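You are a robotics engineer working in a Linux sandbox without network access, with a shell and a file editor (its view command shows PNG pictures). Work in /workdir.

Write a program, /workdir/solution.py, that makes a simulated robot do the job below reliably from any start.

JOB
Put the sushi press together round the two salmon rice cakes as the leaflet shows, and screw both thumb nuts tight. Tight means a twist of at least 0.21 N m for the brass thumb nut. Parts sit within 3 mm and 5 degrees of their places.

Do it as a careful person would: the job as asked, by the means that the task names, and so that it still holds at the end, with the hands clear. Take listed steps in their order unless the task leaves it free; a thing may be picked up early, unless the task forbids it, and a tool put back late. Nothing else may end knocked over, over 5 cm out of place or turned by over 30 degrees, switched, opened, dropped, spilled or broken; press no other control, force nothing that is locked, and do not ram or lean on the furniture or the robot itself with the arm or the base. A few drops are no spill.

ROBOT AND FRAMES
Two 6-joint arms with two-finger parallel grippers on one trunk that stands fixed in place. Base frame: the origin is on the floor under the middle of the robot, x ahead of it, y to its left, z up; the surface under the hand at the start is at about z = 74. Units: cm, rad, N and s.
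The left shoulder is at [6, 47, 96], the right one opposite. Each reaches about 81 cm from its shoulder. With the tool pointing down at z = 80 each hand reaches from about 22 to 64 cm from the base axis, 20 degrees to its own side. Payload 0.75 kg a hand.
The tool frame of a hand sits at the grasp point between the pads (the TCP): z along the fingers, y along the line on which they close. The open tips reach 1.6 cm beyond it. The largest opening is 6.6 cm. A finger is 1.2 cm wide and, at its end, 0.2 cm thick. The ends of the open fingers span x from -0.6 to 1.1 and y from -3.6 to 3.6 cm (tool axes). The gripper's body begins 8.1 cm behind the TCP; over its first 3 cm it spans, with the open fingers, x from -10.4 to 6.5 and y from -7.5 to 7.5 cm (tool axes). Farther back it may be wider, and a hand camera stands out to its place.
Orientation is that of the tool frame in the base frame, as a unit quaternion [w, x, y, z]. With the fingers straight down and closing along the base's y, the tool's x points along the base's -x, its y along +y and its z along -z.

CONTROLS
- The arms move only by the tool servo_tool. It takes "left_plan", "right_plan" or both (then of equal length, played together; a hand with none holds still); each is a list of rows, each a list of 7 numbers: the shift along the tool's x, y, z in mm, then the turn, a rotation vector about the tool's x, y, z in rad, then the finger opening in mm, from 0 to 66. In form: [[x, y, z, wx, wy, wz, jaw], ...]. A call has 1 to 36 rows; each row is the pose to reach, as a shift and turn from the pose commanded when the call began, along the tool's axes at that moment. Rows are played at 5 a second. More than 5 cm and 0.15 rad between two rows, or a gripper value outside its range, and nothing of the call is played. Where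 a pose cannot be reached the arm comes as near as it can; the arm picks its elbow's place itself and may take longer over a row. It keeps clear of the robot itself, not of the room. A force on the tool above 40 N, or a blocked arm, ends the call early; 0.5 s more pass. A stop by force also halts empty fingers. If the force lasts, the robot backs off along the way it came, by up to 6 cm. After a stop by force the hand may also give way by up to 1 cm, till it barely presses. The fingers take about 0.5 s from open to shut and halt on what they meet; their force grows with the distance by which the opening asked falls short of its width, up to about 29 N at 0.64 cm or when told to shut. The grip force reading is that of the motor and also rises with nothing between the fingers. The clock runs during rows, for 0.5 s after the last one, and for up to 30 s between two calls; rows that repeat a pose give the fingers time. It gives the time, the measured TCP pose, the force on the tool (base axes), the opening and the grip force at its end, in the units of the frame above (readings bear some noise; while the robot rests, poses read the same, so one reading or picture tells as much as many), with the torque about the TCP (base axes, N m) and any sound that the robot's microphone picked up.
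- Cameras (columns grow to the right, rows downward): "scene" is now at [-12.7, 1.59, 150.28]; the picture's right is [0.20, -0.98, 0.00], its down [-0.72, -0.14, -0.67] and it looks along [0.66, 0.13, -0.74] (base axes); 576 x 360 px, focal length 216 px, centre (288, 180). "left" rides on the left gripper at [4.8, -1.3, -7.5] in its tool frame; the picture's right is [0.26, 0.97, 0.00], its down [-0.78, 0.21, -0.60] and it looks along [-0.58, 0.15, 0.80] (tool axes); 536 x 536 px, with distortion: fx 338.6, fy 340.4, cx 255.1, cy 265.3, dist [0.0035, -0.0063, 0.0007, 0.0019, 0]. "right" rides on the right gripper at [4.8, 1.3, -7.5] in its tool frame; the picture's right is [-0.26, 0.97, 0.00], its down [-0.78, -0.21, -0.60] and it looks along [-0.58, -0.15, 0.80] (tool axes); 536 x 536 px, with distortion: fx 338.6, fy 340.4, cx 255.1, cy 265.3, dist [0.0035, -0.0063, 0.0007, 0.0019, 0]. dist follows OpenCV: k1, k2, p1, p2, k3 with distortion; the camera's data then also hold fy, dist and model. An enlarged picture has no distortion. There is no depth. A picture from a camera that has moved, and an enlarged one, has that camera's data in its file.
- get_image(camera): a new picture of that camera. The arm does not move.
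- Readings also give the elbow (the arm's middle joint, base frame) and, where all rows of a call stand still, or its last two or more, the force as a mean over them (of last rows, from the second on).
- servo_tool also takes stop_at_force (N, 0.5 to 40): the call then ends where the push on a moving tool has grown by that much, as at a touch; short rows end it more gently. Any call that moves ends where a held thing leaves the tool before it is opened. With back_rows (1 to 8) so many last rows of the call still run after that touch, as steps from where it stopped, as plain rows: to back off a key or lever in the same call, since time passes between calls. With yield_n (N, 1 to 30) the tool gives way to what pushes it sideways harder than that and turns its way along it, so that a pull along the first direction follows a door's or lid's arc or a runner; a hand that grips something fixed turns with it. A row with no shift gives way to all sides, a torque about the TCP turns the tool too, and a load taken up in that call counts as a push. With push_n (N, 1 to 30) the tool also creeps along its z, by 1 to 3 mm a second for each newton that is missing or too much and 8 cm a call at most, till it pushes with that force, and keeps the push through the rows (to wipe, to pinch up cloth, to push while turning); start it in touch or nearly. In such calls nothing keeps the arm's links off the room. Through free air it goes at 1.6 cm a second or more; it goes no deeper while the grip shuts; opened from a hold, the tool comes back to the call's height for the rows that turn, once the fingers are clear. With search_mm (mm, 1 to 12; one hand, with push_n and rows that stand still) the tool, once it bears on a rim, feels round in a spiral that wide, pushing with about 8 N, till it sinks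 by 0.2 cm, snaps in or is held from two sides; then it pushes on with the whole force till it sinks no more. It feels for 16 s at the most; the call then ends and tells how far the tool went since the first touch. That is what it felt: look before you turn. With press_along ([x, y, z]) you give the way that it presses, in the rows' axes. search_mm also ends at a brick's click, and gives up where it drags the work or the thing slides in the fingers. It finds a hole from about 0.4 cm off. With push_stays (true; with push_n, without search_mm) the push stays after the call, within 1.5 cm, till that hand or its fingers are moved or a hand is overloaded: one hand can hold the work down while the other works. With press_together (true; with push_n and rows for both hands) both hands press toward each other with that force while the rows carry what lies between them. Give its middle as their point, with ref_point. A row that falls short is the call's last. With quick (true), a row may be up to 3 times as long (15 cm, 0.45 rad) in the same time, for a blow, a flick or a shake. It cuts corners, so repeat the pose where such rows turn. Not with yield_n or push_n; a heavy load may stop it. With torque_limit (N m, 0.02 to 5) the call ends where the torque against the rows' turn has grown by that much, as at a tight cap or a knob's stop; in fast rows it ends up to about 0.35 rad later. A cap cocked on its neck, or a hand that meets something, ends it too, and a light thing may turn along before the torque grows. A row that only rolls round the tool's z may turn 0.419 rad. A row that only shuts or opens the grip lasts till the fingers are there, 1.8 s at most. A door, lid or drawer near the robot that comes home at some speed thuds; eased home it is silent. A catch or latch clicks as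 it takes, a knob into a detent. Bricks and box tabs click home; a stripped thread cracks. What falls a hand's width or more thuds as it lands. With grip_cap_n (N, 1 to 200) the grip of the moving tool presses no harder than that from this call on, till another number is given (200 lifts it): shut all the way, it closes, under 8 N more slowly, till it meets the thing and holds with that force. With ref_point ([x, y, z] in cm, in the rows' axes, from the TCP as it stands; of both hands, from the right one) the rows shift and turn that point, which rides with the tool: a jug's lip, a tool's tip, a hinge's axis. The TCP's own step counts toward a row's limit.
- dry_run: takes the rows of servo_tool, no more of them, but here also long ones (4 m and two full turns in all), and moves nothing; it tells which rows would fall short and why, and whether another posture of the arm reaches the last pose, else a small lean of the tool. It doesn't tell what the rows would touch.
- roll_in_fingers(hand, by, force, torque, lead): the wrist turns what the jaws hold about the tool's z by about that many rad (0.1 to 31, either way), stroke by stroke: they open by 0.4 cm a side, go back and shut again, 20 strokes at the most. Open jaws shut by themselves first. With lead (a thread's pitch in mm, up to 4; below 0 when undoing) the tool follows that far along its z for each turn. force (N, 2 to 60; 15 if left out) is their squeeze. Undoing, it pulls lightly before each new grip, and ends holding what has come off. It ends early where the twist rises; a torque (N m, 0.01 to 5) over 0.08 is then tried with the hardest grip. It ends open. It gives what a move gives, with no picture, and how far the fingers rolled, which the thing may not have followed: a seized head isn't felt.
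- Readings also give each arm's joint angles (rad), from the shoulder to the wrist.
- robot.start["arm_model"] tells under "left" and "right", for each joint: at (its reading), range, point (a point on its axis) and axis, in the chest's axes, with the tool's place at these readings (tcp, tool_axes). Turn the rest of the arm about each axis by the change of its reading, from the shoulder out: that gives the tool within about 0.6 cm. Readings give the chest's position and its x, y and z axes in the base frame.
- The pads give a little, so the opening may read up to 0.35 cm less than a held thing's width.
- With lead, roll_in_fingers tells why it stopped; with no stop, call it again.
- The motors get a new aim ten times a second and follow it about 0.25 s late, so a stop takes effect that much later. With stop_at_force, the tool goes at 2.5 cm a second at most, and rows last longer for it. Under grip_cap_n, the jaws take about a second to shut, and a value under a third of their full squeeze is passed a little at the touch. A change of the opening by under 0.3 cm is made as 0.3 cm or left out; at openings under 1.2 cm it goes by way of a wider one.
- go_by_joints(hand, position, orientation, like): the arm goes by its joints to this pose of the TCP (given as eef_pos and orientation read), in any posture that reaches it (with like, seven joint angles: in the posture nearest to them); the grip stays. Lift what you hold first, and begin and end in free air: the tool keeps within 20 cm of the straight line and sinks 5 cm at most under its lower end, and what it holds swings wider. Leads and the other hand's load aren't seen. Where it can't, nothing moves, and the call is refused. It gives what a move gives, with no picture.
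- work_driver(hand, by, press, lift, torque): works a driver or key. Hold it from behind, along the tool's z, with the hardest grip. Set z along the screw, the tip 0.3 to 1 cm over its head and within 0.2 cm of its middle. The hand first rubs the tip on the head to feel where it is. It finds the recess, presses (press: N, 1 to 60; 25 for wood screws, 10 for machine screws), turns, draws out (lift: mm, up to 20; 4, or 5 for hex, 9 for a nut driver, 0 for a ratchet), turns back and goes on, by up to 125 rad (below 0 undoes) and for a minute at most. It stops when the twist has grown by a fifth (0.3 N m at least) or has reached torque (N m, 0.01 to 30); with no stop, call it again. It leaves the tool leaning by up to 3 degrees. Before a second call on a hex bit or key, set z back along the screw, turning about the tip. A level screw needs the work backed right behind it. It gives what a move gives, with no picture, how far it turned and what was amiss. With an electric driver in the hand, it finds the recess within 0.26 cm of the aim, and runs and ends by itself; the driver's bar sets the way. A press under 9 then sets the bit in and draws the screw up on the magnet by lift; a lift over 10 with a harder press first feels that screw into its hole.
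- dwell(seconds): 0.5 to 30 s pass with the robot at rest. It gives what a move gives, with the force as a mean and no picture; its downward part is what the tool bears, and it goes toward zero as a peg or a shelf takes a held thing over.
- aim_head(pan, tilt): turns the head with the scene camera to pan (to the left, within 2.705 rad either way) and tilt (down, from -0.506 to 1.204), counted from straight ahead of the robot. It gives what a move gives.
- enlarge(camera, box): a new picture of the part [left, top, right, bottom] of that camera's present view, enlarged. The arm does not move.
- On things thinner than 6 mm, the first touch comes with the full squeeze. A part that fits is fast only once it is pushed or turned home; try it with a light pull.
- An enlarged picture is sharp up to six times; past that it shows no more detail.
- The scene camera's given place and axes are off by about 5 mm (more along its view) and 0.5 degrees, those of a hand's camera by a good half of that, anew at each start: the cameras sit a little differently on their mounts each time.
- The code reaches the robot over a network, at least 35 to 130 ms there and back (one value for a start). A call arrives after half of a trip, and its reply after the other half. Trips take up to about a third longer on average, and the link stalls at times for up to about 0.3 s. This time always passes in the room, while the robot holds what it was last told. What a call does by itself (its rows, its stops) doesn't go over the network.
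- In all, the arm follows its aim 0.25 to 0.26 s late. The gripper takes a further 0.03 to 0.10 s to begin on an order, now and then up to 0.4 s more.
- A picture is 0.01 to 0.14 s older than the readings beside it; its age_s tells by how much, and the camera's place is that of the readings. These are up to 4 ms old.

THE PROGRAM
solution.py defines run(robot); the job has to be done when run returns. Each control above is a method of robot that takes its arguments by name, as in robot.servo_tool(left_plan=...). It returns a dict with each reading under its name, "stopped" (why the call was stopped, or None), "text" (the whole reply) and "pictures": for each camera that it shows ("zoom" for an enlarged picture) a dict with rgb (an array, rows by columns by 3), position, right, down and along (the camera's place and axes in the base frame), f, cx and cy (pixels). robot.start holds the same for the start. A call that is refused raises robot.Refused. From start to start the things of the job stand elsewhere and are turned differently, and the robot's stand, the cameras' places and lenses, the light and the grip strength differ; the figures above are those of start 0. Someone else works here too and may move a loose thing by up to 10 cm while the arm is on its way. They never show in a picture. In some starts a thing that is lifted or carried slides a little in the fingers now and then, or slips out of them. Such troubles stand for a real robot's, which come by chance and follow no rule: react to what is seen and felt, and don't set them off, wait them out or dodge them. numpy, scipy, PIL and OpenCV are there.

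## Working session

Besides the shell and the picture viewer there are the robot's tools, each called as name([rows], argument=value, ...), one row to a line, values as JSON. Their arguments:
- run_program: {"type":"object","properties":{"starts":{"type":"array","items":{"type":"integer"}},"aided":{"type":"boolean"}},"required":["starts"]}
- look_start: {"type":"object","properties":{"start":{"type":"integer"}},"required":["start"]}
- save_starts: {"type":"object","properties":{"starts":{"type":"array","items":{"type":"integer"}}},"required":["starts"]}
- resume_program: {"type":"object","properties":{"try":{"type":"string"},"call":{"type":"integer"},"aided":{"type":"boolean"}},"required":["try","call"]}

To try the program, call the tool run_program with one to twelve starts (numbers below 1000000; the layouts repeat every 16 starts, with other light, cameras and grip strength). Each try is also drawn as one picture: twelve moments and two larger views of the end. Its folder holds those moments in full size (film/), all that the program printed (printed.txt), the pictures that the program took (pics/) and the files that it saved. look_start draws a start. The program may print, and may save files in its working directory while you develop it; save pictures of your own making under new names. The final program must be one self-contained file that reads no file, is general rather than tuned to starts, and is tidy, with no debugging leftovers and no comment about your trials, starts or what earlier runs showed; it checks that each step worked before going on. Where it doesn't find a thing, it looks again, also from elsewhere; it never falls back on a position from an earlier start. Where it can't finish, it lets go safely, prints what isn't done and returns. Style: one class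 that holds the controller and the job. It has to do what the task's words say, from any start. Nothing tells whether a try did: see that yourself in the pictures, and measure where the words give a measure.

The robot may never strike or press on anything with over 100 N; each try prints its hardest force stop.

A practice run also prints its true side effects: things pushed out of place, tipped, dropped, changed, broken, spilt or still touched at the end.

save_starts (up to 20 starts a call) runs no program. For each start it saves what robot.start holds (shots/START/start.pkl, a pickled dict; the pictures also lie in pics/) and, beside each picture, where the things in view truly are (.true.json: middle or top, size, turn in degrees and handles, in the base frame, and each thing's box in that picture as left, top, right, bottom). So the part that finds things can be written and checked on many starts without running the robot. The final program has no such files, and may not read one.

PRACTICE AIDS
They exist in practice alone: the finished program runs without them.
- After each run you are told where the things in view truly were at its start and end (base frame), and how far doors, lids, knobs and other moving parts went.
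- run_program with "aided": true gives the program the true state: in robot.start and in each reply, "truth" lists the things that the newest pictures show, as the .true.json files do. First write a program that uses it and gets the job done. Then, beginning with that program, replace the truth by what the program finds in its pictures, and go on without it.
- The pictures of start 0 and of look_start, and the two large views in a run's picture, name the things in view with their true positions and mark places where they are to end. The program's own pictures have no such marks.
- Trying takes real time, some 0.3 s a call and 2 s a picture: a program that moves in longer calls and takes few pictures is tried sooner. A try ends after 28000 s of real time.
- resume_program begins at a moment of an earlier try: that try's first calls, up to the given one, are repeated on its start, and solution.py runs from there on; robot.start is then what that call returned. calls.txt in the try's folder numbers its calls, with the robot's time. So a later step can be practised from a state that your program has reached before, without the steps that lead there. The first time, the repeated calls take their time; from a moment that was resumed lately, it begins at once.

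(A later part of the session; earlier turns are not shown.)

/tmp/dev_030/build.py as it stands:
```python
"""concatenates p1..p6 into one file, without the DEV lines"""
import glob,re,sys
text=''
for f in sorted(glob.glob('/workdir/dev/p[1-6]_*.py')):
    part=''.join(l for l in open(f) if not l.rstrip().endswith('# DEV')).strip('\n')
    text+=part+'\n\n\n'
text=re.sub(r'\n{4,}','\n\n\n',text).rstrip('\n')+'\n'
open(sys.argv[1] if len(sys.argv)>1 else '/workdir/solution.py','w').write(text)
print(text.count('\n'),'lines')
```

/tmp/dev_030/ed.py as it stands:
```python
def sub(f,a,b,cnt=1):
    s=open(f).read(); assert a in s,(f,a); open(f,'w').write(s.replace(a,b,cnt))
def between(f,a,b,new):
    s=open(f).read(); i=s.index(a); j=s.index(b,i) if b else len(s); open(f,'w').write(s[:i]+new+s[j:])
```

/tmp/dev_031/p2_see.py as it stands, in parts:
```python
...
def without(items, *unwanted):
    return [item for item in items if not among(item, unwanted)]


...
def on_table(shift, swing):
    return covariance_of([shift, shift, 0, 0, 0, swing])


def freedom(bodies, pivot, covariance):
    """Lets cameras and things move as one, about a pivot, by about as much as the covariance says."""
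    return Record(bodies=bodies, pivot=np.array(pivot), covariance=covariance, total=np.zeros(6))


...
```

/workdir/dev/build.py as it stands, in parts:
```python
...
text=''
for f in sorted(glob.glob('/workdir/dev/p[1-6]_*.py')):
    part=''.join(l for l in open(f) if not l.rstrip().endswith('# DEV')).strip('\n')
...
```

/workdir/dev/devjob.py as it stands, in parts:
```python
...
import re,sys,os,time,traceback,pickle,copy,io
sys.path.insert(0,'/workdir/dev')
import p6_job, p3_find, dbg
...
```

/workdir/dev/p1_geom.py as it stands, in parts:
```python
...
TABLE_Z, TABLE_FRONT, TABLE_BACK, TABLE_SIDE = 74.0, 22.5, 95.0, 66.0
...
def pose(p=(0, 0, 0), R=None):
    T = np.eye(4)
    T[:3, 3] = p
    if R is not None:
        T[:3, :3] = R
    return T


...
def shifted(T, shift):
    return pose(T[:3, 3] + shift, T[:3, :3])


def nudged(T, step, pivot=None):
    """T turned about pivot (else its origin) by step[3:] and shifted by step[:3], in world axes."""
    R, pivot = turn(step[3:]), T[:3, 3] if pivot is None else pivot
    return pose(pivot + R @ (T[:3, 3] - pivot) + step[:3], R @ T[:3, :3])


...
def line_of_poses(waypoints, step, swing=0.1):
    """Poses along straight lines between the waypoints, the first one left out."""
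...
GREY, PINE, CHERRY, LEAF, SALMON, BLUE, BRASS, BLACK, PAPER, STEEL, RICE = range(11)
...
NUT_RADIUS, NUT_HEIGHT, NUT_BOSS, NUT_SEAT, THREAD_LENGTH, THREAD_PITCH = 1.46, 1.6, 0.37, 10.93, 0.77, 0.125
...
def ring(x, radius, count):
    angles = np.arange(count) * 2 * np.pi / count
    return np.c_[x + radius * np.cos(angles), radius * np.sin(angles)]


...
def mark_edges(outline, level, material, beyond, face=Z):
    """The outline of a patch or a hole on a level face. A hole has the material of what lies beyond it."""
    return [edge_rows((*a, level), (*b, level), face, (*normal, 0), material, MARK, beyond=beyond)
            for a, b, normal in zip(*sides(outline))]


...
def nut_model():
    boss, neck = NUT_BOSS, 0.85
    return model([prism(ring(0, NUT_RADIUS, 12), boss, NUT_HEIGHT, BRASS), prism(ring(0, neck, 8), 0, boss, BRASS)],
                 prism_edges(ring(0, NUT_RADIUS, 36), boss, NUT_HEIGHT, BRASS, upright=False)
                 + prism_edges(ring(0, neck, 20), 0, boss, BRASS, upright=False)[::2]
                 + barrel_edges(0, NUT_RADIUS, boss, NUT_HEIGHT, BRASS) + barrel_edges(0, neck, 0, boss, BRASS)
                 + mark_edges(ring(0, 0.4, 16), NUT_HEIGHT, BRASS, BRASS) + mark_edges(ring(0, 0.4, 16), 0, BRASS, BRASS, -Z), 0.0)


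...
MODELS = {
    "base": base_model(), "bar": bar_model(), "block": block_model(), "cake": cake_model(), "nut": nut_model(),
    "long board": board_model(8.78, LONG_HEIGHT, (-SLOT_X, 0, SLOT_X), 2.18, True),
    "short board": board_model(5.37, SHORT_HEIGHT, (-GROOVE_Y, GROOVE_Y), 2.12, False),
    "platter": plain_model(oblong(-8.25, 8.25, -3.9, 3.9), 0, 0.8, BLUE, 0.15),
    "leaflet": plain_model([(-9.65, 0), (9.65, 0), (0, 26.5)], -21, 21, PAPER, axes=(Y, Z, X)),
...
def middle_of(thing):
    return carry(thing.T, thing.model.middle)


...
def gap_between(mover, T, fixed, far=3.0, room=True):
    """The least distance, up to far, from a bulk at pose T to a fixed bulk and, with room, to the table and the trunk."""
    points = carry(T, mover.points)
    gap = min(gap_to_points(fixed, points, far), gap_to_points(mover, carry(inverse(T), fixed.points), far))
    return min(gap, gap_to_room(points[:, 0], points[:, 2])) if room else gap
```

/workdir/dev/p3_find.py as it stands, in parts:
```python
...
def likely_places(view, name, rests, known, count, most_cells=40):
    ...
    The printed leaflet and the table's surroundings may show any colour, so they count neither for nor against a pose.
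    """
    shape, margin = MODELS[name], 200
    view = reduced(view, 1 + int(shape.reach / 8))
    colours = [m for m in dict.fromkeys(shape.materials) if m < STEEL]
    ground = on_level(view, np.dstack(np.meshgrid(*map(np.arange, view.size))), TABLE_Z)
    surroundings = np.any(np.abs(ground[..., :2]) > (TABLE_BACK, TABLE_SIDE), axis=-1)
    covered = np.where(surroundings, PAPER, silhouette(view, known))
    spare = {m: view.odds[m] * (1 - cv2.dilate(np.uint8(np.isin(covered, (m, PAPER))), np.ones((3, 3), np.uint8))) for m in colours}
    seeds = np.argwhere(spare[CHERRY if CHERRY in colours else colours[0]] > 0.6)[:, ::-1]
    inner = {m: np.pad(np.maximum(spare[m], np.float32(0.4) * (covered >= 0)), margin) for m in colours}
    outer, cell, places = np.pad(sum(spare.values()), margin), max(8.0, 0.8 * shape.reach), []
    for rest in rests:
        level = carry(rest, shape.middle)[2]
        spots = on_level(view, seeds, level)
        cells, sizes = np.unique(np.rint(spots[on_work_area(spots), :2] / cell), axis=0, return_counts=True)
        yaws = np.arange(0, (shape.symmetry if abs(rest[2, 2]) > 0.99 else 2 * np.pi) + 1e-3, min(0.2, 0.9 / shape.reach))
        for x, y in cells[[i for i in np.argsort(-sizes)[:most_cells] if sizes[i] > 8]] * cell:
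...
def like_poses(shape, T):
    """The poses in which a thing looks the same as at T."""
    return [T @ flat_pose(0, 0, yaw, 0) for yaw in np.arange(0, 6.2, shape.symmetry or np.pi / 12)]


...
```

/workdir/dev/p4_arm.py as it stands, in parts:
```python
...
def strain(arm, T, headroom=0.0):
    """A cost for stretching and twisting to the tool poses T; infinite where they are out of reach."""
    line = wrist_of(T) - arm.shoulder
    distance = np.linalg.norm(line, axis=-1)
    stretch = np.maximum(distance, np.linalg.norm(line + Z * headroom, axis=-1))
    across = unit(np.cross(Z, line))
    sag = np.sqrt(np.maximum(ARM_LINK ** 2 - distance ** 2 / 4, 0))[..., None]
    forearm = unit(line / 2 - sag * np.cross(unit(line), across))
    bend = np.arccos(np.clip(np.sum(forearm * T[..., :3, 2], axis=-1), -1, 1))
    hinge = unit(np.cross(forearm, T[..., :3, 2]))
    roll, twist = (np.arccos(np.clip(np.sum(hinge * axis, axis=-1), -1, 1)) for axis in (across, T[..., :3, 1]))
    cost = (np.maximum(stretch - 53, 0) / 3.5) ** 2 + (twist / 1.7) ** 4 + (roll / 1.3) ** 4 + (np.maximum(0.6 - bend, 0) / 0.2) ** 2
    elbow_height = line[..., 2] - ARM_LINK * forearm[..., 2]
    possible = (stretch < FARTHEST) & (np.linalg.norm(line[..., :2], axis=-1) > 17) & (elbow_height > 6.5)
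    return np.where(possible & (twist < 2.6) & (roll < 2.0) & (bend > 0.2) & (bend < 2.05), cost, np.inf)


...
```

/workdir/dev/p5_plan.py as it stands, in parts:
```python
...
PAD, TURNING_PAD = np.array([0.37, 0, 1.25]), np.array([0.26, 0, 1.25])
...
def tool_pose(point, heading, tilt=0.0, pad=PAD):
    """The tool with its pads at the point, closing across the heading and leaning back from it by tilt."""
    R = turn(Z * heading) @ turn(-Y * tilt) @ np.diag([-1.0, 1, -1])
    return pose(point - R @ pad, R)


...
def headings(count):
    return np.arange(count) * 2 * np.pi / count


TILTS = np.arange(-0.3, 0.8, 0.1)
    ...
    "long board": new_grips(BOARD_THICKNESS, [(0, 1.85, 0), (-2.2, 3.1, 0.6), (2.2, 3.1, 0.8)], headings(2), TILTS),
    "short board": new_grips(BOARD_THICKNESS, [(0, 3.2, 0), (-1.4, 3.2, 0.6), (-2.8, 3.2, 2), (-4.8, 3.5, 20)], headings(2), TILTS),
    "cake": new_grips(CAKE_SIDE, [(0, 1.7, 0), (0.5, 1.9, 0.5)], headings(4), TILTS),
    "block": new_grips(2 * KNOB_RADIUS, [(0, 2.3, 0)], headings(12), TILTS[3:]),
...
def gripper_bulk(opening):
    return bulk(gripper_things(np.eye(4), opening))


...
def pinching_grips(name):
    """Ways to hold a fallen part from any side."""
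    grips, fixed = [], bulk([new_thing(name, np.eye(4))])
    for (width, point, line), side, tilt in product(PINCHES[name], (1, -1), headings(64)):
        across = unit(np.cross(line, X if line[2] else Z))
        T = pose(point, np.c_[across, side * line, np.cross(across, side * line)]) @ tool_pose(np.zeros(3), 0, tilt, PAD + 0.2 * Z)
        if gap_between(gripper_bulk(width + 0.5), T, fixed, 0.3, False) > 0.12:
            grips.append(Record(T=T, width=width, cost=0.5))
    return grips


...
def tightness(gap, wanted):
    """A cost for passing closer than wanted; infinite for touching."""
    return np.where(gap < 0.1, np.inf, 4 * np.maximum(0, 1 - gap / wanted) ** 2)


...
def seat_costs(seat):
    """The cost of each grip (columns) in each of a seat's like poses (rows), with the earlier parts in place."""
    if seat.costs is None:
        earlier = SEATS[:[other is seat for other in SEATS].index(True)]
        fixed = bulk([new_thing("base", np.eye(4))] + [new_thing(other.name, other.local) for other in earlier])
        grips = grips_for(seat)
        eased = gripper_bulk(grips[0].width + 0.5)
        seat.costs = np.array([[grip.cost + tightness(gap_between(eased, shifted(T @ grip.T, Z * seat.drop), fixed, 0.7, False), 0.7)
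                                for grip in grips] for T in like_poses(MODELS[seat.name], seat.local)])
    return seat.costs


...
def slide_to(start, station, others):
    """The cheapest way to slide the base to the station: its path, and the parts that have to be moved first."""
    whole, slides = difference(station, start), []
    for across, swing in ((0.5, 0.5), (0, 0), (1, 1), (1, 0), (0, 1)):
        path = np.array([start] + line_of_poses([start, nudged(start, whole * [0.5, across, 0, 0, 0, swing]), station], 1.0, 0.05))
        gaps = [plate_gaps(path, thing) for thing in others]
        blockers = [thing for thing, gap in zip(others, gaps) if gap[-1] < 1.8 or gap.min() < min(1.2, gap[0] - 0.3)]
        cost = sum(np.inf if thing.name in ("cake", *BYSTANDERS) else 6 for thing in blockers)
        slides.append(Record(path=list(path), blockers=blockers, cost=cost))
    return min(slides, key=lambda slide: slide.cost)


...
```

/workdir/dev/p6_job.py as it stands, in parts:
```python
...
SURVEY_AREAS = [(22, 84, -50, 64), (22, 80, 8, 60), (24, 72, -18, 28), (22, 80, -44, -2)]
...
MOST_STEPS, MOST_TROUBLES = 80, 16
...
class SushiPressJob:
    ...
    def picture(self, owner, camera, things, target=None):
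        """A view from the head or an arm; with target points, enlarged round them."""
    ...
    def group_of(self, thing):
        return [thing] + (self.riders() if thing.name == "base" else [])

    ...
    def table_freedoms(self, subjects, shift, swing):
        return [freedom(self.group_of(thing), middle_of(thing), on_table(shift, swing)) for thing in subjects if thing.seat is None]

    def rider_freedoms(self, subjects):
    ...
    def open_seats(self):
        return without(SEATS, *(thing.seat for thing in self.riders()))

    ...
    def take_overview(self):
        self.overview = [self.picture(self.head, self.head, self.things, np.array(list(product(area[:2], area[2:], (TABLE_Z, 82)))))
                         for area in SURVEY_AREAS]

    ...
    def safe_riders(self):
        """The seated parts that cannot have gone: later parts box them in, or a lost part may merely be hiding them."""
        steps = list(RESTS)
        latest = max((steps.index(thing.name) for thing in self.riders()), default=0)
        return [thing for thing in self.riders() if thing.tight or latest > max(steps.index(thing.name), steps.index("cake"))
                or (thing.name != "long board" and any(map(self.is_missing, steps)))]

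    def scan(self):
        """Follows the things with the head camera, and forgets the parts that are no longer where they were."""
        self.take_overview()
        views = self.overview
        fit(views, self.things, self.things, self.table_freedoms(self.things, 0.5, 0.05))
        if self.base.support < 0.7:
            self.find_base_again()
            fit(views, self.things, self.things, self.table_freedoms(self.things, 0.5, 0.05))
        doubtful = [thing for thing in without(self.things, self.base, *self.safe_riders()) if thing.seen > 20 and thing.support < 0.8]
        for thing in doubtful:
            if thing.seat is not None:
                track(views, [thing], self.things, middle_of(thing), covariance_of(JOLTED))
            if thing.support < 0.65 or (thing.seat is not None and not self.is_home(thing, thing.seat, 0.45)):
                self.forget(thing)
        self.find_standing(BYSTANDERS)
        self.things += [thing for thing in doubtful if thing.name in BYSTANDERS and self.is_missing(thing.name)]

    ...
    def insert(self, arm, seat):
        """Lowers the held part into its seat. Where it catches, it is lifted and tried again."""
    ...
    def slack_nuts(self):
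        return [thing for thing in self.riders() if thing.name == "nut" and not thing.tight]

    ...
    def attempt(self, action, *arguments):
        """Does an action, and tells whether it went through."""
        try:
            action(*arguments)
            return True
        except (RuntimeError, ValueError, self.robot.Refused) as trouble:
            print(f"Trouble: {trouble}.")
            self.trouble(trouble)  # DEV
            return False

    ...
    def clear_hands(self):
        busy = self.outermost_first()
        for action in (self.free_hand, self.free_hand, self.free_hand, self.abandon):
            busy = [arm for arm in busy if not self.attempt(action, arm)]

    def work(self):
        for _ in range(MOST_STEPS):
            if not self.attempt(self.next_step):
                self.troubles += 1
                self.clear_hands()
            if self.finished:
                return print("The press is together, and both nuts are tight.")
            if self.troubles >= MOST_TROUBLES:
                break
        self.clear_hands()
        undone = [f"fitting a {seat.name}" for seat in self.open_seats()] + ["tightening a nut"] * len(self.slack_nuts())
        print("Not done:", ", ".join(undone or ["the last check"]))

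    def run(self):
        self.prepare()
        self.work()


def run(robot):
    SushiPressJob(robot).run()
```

```bash
cd /workdir; cp -r dev /tmp/dev_035; cat > /tmp/e1.py <<'EOF'
import sys; sys.path.insert(0,'/workdir/dev')
from ed import *
d='/workdir/dev/'
sub(d+'p1_geom.py',"""                 + mark_edges(ring(0, 0.4, 16), NUT_HEIGHT, BRASS, BRASS) + mark_edges(ring(0, 0.4, 16), 0, BRASS, BRASS, -Z), 0.0)""",
"""                 + mark_edges(ring(0, 0.4, 16), NUT_HEIGHT, BRASS, BRASS)
                 + mark_edges(ring(0, 0.4, 16), 0, BRASS, BRASS, -Z), 0.0)""")
sub(d+'p3_find.py',"""    spare = {m: view.odds[m] * (1 - cv2.dilate(np.uint8(np.isin(covered, (m, PAPER))), np.ones((3, 3), np.uint8))) for m in colours}""",
"""    spare = {m: view.odds[m] * (1 - cv2.dilate(np.uint8(np.isin(covered, (m, PAPER))), np.ones((3, 3), np.uint8)))
             for m in colours}""")
sub(d+'p4_arm.py',"""    cost = (np.maximum(stretch - 53, 0) / 3.5) ** 2 + (twist / 1.7) ** 4 + (roll / 1.3) ** 4 + (np.maximum(0.6 - bend, 0) / 0.2) ** 2""",
"""    cost = ((np.maximum(stretch - 53, 0) / 3.5) ** 2 + (twist / 1.7) ** 4 + (roll / 1.3) ** 4
            + (np.maximum(0.6 - bend, 0) / 0.2) ** 2)""")
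sub(d+'p5_plan.py',"""[(0, 3.2, 0), (-1.4, 3.2, 0.6), (-2.8, 3.2, 2), (-4.8, 3.5, 20)], headings(2), TILTS),""",
"""[(0, 3.2, 0), (-1.4, 3.2, 0.6), (-2.8, 3.2, 2), (-4.8, 3.5, 20)],
                             headings(2), TILTS),""")
sub(d+'p5_plan.py',"""        T = pose(point, np.c_[across, side * line, np.cross(across, side * line)]) @ tool_pose(np.zeros(3), 0, tilt, PAD + 0.2 * Z)""",
"""        pinch = pose(point, np.c_[across, side * line, np.cross(across, side * line)])
        T = pinch @ tool_pose(np.zeros(3), 0, tilt, PAD + 0.2 * Z)""")
sub(d+'p5_plan.py',"""        eased = gripper_bulk(grips[0].width + 0.5)
        seat.costs = np.array([[grip.cost + tightness(gap_between(eased, shifted(T @ grip.T, Z * seat.drop), fixed, 0.7, False), 0.7)
                                for grip in grips] for T in like_poses(MODELS[seat.name], seat.local)])""",
"""        eased = gripper_bulk(grips[0].width + 0.5)
        releases = [shifted(T, Z * seat.drop) for T in like_poses(MODELS[seat.name], seat.local)]
        seat.costs = np.array([[grip.cost + tightness(gap_between(eased, T @ grip.T, fixed, 0.7, False), 0.7) for grip in grips]
                               for T in releases])""")
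sub(d+'p5_plan.py',"""        path = np.array([start] + line_of_poses([start, nudged(start, whole * [0.5, across, 0, 0, 0, swing]), station], 1.0, 0.05))""",
"""        halfway = nudged(start, whole * [0.5, across, 0, 0, 0, swing])
        path = np.array([start] + line_of_poses([start, halfway, station], 1.0, 0.05))""")
f=d+'p6_job.py'
sub(f,"""        return [freedom(self.group_of(thing), middle_of(thing), on_table(shift, swing)) for thing in subjects if thing.seat is None]""",
"""        return [freedom(self.group_of(thing), middle_of(thing), on_table(shift, swing))
                for thing in subjects if thing.seat is None]""")
sub(f,"""        self.overview = [self.picture(self.head, self.head, self.things, np.array(list(product(area[:2], area[2:], (TABLE_Z, 82)))))
                         for area in SURVEY_AREAS]""",
"""        targets = [np.array(list(product(area[:2], area[2:], (TABLE_Z, 82)))) for area in SURVEY_AREAS]
        self.overview = [self.picture(self.head, self.head, self.things, target) for target in targets]""")
sub(f,"""        doubtful = [thing for thing in without(self.things, self.base, *self.safe_riders()) if thing.seen > 20 and thing.support < 0.8]""",
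"""        doubtful = [thing for thing in without(self.things, self.base, *self.safe_riders())
                    if thing.seen > 20 and thing.support < 0.8]""")
sub(f,"""        except (RuntimeError, ValueError, self.robot.Refused) as trouble:""","""        except Exception as trouble:""")
between(f,"    def work(self):","def run(robot):",'''    def work(self):
        for _ in range(MOST_STEPS):
            if not self.attempt(self.next_step):
                self.troubles += 1
                self.clear_hands()
            if self.finished or self.troubles >= MOST_TROUBLES:
                return

    def run(self):
        if any(self.attempt(self.prepare) for _ in range(2)):
            self.work()
        if self.finished:
            return print("The press is together, and both nuts are tight.")
        self.clear_hands()
        undone = [f"fitting a {seat.name}" for seat in self.open_seats()] + ["tightening a nut"] * len(self.slack_nuts())
        print("Not done:", ", ".join(undone or ["the last check"]))


''')
EOF
dev/py /tmp/e1.py; awk 'length>130 {print FILENAME": "FNR": "length}' dev/p*.py; cat dev/devjob.py | head -120; grep -n "def shifted" -A4 dev/p1_geom.py
```

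```text
dev/p3_find.py: 134: 149
"""development wrapper: logs calls, fits and notes; snapshots each look for offline replay"""
import re,sys,os,time,traceback,pickle,copy,io
sys.path.insert(0,'/workdir/dev')
import p6_job, p3_find, dbg
from p6_job import *
p6_job.MOST_TROUBLES=10; DROPS=[]; SEED=0; LATE=False
np.set_printoptions(linewidth=200,precision=2,suppress=True)
IDS={id(m):('m',n) for n,m in MODELS.items()}|{id(x):('s',i) for i,x in enumerate(SEATS)}
class Pk(pickle.Pickler):
    def persistent_id(s,o): return IDS.get(id(o))
class Un(pickle.Unpickler):
    def persistent_load(s,p): return MODELS[p[1]] if p[0]=='m' else SEATS[p[1]]
def dumps(o):
    b=io.BytesIO(); Pk(b).dump(o); return b.getvalue()
def loads(b): return Un(io.BytesIO(b)).load()
def pack(p): return {**p,'rgb':cv2.imencode('.png',p['rgb'],[cv2.IMWRITE_PNG_COMPRESSION,1])[1]}
def unpack(p): return {**p,'rgb':cv2.imdecode(p['rgb'],1)}
OWN=('rng','carries','drops','robot','odd','part','f','n','t0','rt','steps','tc','truth','last_fit','pics','out','feed','overview')
class Dev(SushiPressJob):
    verbose=True; out='ov'; feed=None
    def __init__(s,robot):
        s.f=open('notes.txt','w'); os.makedirs('ov',exist_ok=True); os.makedirs('snap',exist_ok=True); s.setup()
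        pickle.dump({k:v for k,v in robot.start.items()},open('start.pkl','wb'))
        super().__init__(robot)
        s.rng=np.random.default_rng(int(abs(robot.start['left_eef_pos'][0])*1000)+SEED); s.carries={}
        s.drops=[(n,int(s.rng.integers(1,1+c))) for n,c in (g[s.rng.integers(len(g))] for g in DROPS)]; s.note('drops',s.drops)
    def setup(s):
        s.odd=set(); s.n=0; s.t0=time.time(); s.rt=0; s.steps=[]; s.tc=0; s.truth=None; s.pics=[]
        def fit_(views,subjects,things,freedoms,*a):
            m=p3_find.fit(views,subjects,things,freedoms,*a); s.last_fit=(views,m,freedoms); return m
        p6_job.fit=fit_
    def note(s,*a):
        print(f'[{s.n} t={s.rt:.0f} w={time.time()-s.t0:.0f}]',*[round(float(x),3) if isinstance(x,(float,np.floating)) else x for x in a],file=s.f,flush=True)
    def call(s,control,**k):
        if s.feed is not None:
            if control not in('get_image','enlarge'): raise KeyboardInterrupt('replay wants to move')
            return {'pictures':{n:unpack(p) for n,p in s.feed.pop(0).items()}}
        t=time.time()
        try: r=super().call(control,**k)
        except s.robot.Refused as e: s.n+=1; s.note('REFUSED',control,e); raise
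        s.tc+=time.time()-t; s.n+=1; s.rt=r.get('time',s.rt)
        if control in('get_image','enlarge'): s.pics.append(r['pictures'])
        if r.get('truth'): s.truth=r['truth']
        if r.get('truth'): s.track_truth(r['truth'])
        text=' | '.join(l for l in r['text'].split('\n') if not l.startswith(('left_','right_','chest','head','time','truth')))
        key=re.sub(r'[-0-9.]+','#',text)
        if control not in('get_image','enlarge') and (key not in s.odd or r.get('stopped') or 'sound' in text or 'heard' in text or 'command' in text): s.odd.add(key); s.note('TEXT',control,text[:600])
        return r
    def trouble(s,e):
        s.note('TROUBLE',e,[f.name for f in traceback.extract_tb(e.__traceback__) if 'devjob' not in f.filename][2:])
        if isinstance(e,ValueError): s.note('EXC',traceback.format_exc())
    def first_scan(s):
        s.snapped('first_scan',(),{}); s.overlay('scan'); s.note('first',len(s.things),[d for d in p3_find.DEBUG if not d[1] or d[1][0][0]<0.7]); p3_find.DEBUG.clear()
    def search(s,name,thoroughly):
        th=thoroughly; s.note('>> search',name,th); pickle.dump((dumps(s.state()),[dict(rgb=v.rgb.astype(np.float16),focal=v.focal,centre=v.centre,size=v.size) for v in s.overview],s.truth),open(f'snap/search{s.n}.pkl','wb'))
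        r=super().search(name,th)
        if not r: s.note('search failed',p3_find.DEBUG); p3_find.DEBUG.clear()
        return r
    def track_truth(s,truth):
        for t in truth:
            if t['tilt']>20 and (t['name'],round(t['tilt']/20)) not in s.odd: s.odd.add((t['name'],round(t['tilt']/20))); s.note('TILTED',t['name'],t['centre'],t['yaw'],t['tilt'])
    def follow(s,arms,paths,wound=False,**k):
        before=[tool_of(a) for a in arms]
        super().follow(arms,paths,wound,**k)
        for a,p,b in zip(arms,paths,before):
            s.steps.append((s.n,a.name,len(p),wound,difference(p[-1],b),difference(tool_of(a),p[-1]),a.q.copy(),a.q-joints_for(a,a.command,a.q)[0],a.wrench))
            if s.verbose: s.note('   mv',a.name[0],len(p),'want',difference(p[-1],b)[:3],'err',difference(tool_of(a),p[-1])[:3],np.degrees(difference(tool_of(a),p[-1])[3:]).round(1),'F',a.wrench[:3].round(0))
    def overlay(s,tag):
        views,m,fr=s.last_fit
        ims=[dbg.overlay(v,None,m) for v in views]
        ims=[cv2.resize(i,None,fx=536/i.shape[0],fy=536/i.shape[0],interpolation=cv2.INTER_AREA) if i.shape[0]>536 else i for i in ims]
        cv2.imwrite(f'{s.out}/{s.n:04d}_{tag}.jpg',np.hstack([np.pad(i,((0,536-i.shape[0]),(0,0),(0,0))) for i in ims])[...,::-1])
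    def state(s): return {k:v for k,v in vars(s).items() if k not in OWN}
    def snapped(s,name,a,k):
        b=dumps((s.state(),name,a,k)); s.pics=[]
        try: return getattr(SushiPressJob,name)(s,*a,**k)
        finally:
            if s.feed is None: pickle.dump((b,[{n:pack(p) for n,p in d.items()} for d in s.pics],s.truth,dumps(s.state())),open(f'snap/{s.n}.pkl','wb'))
    def look(s,arm,part=None,*a,**k):
        r=s.snapped('look',(arm,part,*a),k); s.overlay('look')
        fr=s.last_fit[2]; f=lambda x:(x.total[:3],np.degrees(x.total[3:]).round(1))
        s.note('look',arm.name[0],'hand',*f(fr[0]),*(('part',*f([x for x in fr if x.bodies[0] is part][-1]),round(part.support,2),int(part.seen)) if part is not None else ()),
               *(('obs',*f(fr[1])) if k.get('helpers') else ()),' '.join(f'{t.name[:2]}{t.support:.1f}' for t in s.things if t.seen>10 and t.support<0.75))
        return r
    def scan(s,*a,**k):
        r=s.snapped('scan',a,k); s.overlay('scan')
        s.note('scan',len(s.things),' '.join(f'{t.name[:2]}{t.support:.2f}' for t in s.things if t.support<0.85),p3_find.DEBUG if s.things and len(p3_find.DEBUG)<8 else ''); p3_find.DEBUG.clear()
        return r
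    def load_state(s,run,n):
        "the state after snapshot n of that run"
        vars(s).update(loads(pickle.load(open(f'/workdir/runs/{run}/snap/{n}.pkl','rb'))[3]))
        s.n=n
        for t in s.things: t.model=MODELS[t.name]
    def travel(s,arm,T,margin=2.2):
        if arm.load is not None and DROPS and (not LATE or plate_gaps(s.base.T[None],new_thing(arm.load.name,T@arm.hold))[0]<0):
            name=arm.load.name; s.carries[name]=s.carries.get(name,0)+1
            if (name,s.carries[name]) in s.drops:
                fixed=bulk(without(s.things,arm.load)+arm_things(s.other(arm)))
                path=line_of_poses([tool_of(arm),*route(arm,T,s.moving_bulk(arm),fixed,margin)],2.0)
                k=max(1,len(path)-s.rng.integers(1,9)) if LATE else min(len(path)-1,s.rng.integers(5,16)); tip=path[k]
                for _ in range(0 if LATE else 20):
                    c=path[k]@pose(R=turn(s.rng.uniform(-1,1,3)*[0.4,0.7,0]))
                    if np.isfinite(strain(arm,c)) and gap_between(s.moving_bulk(arm),c,fixed,1)>0.5: tip=c; break
                s.follow([arm],[path[:k+1]+line_of_poses([path[k],tip],2.0)])
                s.note('DROP',name,arm.load.T[:3,3]); s.set_jaw(arm,arm.width+2.5); s.set_jaw(arm,0)
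                if s.truth: s.note('LANDED',[(t['centre'],t['yaw'],t['tilt']) for t in s.truth if name.split()[0] in t['name']])
                raise RuntimeError('practice drop of '+name)
        super().travel(arm,T,margin)
    def set_jaw(s,arm,o,**k):
        super().set_jaw(arm,o,**k)
        if o==0: s.note('grip',arm.name,arm.width)
for name in 'drag take put_down fit_part slide_base screw_down line_up lower free_hand'.split():
    def wrap_(name=name):
        orig=getattr(SushiPressJob,name)
        def f(s,*a,**k):
            s.note('>>',name,*[getattr(x,'name',x if isinstance(x,float) else '') for x in a]); return orig(s,*a,**k)
        setattr(Dev,name,f)
    wrap_()
def replay(run,n,quiet=False):
    b,pics,truth,after=pickle.load(open(f'/workdir/runs/{run}/snap/{n}.pkl','rb')); st,name,a,k=loads(b)
51:def shifted(T, shift):
52-    return pose(T[:3, 3] + shift, T[:3, :3])
53-
54-
55-def nudged(T, step, pivot=None):
```

```bash
cd /workdir; sed -n 134p dev/p3_find.py | tail -c 40; (timeout 500 dev/py dev/t_sim.py 0 8 2>&1 | tail -12); dev/py dev/build.py; dev/py -c "import ast;ast.parse(open('/workdir/solution.py').read())"; awk 'length>130' solution.py | wc -l; grep -n "DEV\|DEBUG\|self.note\|self.trouble(" solution.py; cp solution.py /tmp/built_036.py
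```

```text
, key=lambda t: -t.merit)[:4]]))  # DEV

 0 [bar l c=1.7 0->0 w3.0+1.8 tool 6->6] SLIDE [32.  1.] lon l 0.6+1.8; lon l 0.7+1.8; cak r 1.6+1.8; cak r 1.0+1.8; sho l 0.5+1.8; sho l 2.2+1.8; sho l 0.7+1.8; blo r 0.7+1.8; blo r 0.9+1.8; bar l 0.1+1.8; [nut r c=1.5 0->0 w2.9+1.8 tool 23->23] nut r 0.0+1.8; [nut r c=3.6 0->0 w2.9+1.8 tool 29->29] nut l 1.8+1.8; rows 2491 jump 0.15 time 20.7

 8 [bar l c=2.0 0->0 w3.0+1.8 tool 11->11] SLIDE [42.  7.] lon l 0.1+1.8; lon l 0.4+1.8; cak l 2.8+1.8; cak r 5.0+1.8; SLIDE [32. 14.] sho l 0.6+1.8; sho l 0.9+1.8; sho l 1.5+1.8; blo r 5.8+1.8; blo r 2.5+1.8; bar l 0.0+1.8; [nut r c=3.3 0->0 w2.9+1.8 tool 34->34] nut l 0.3+1.8; [nut r c=5.2 0->0 w2.9+1.8 tool 40->40] nut l 0.3+1.8; rows 2645 jump 0.14 time 19.6
2028 lines
0
```

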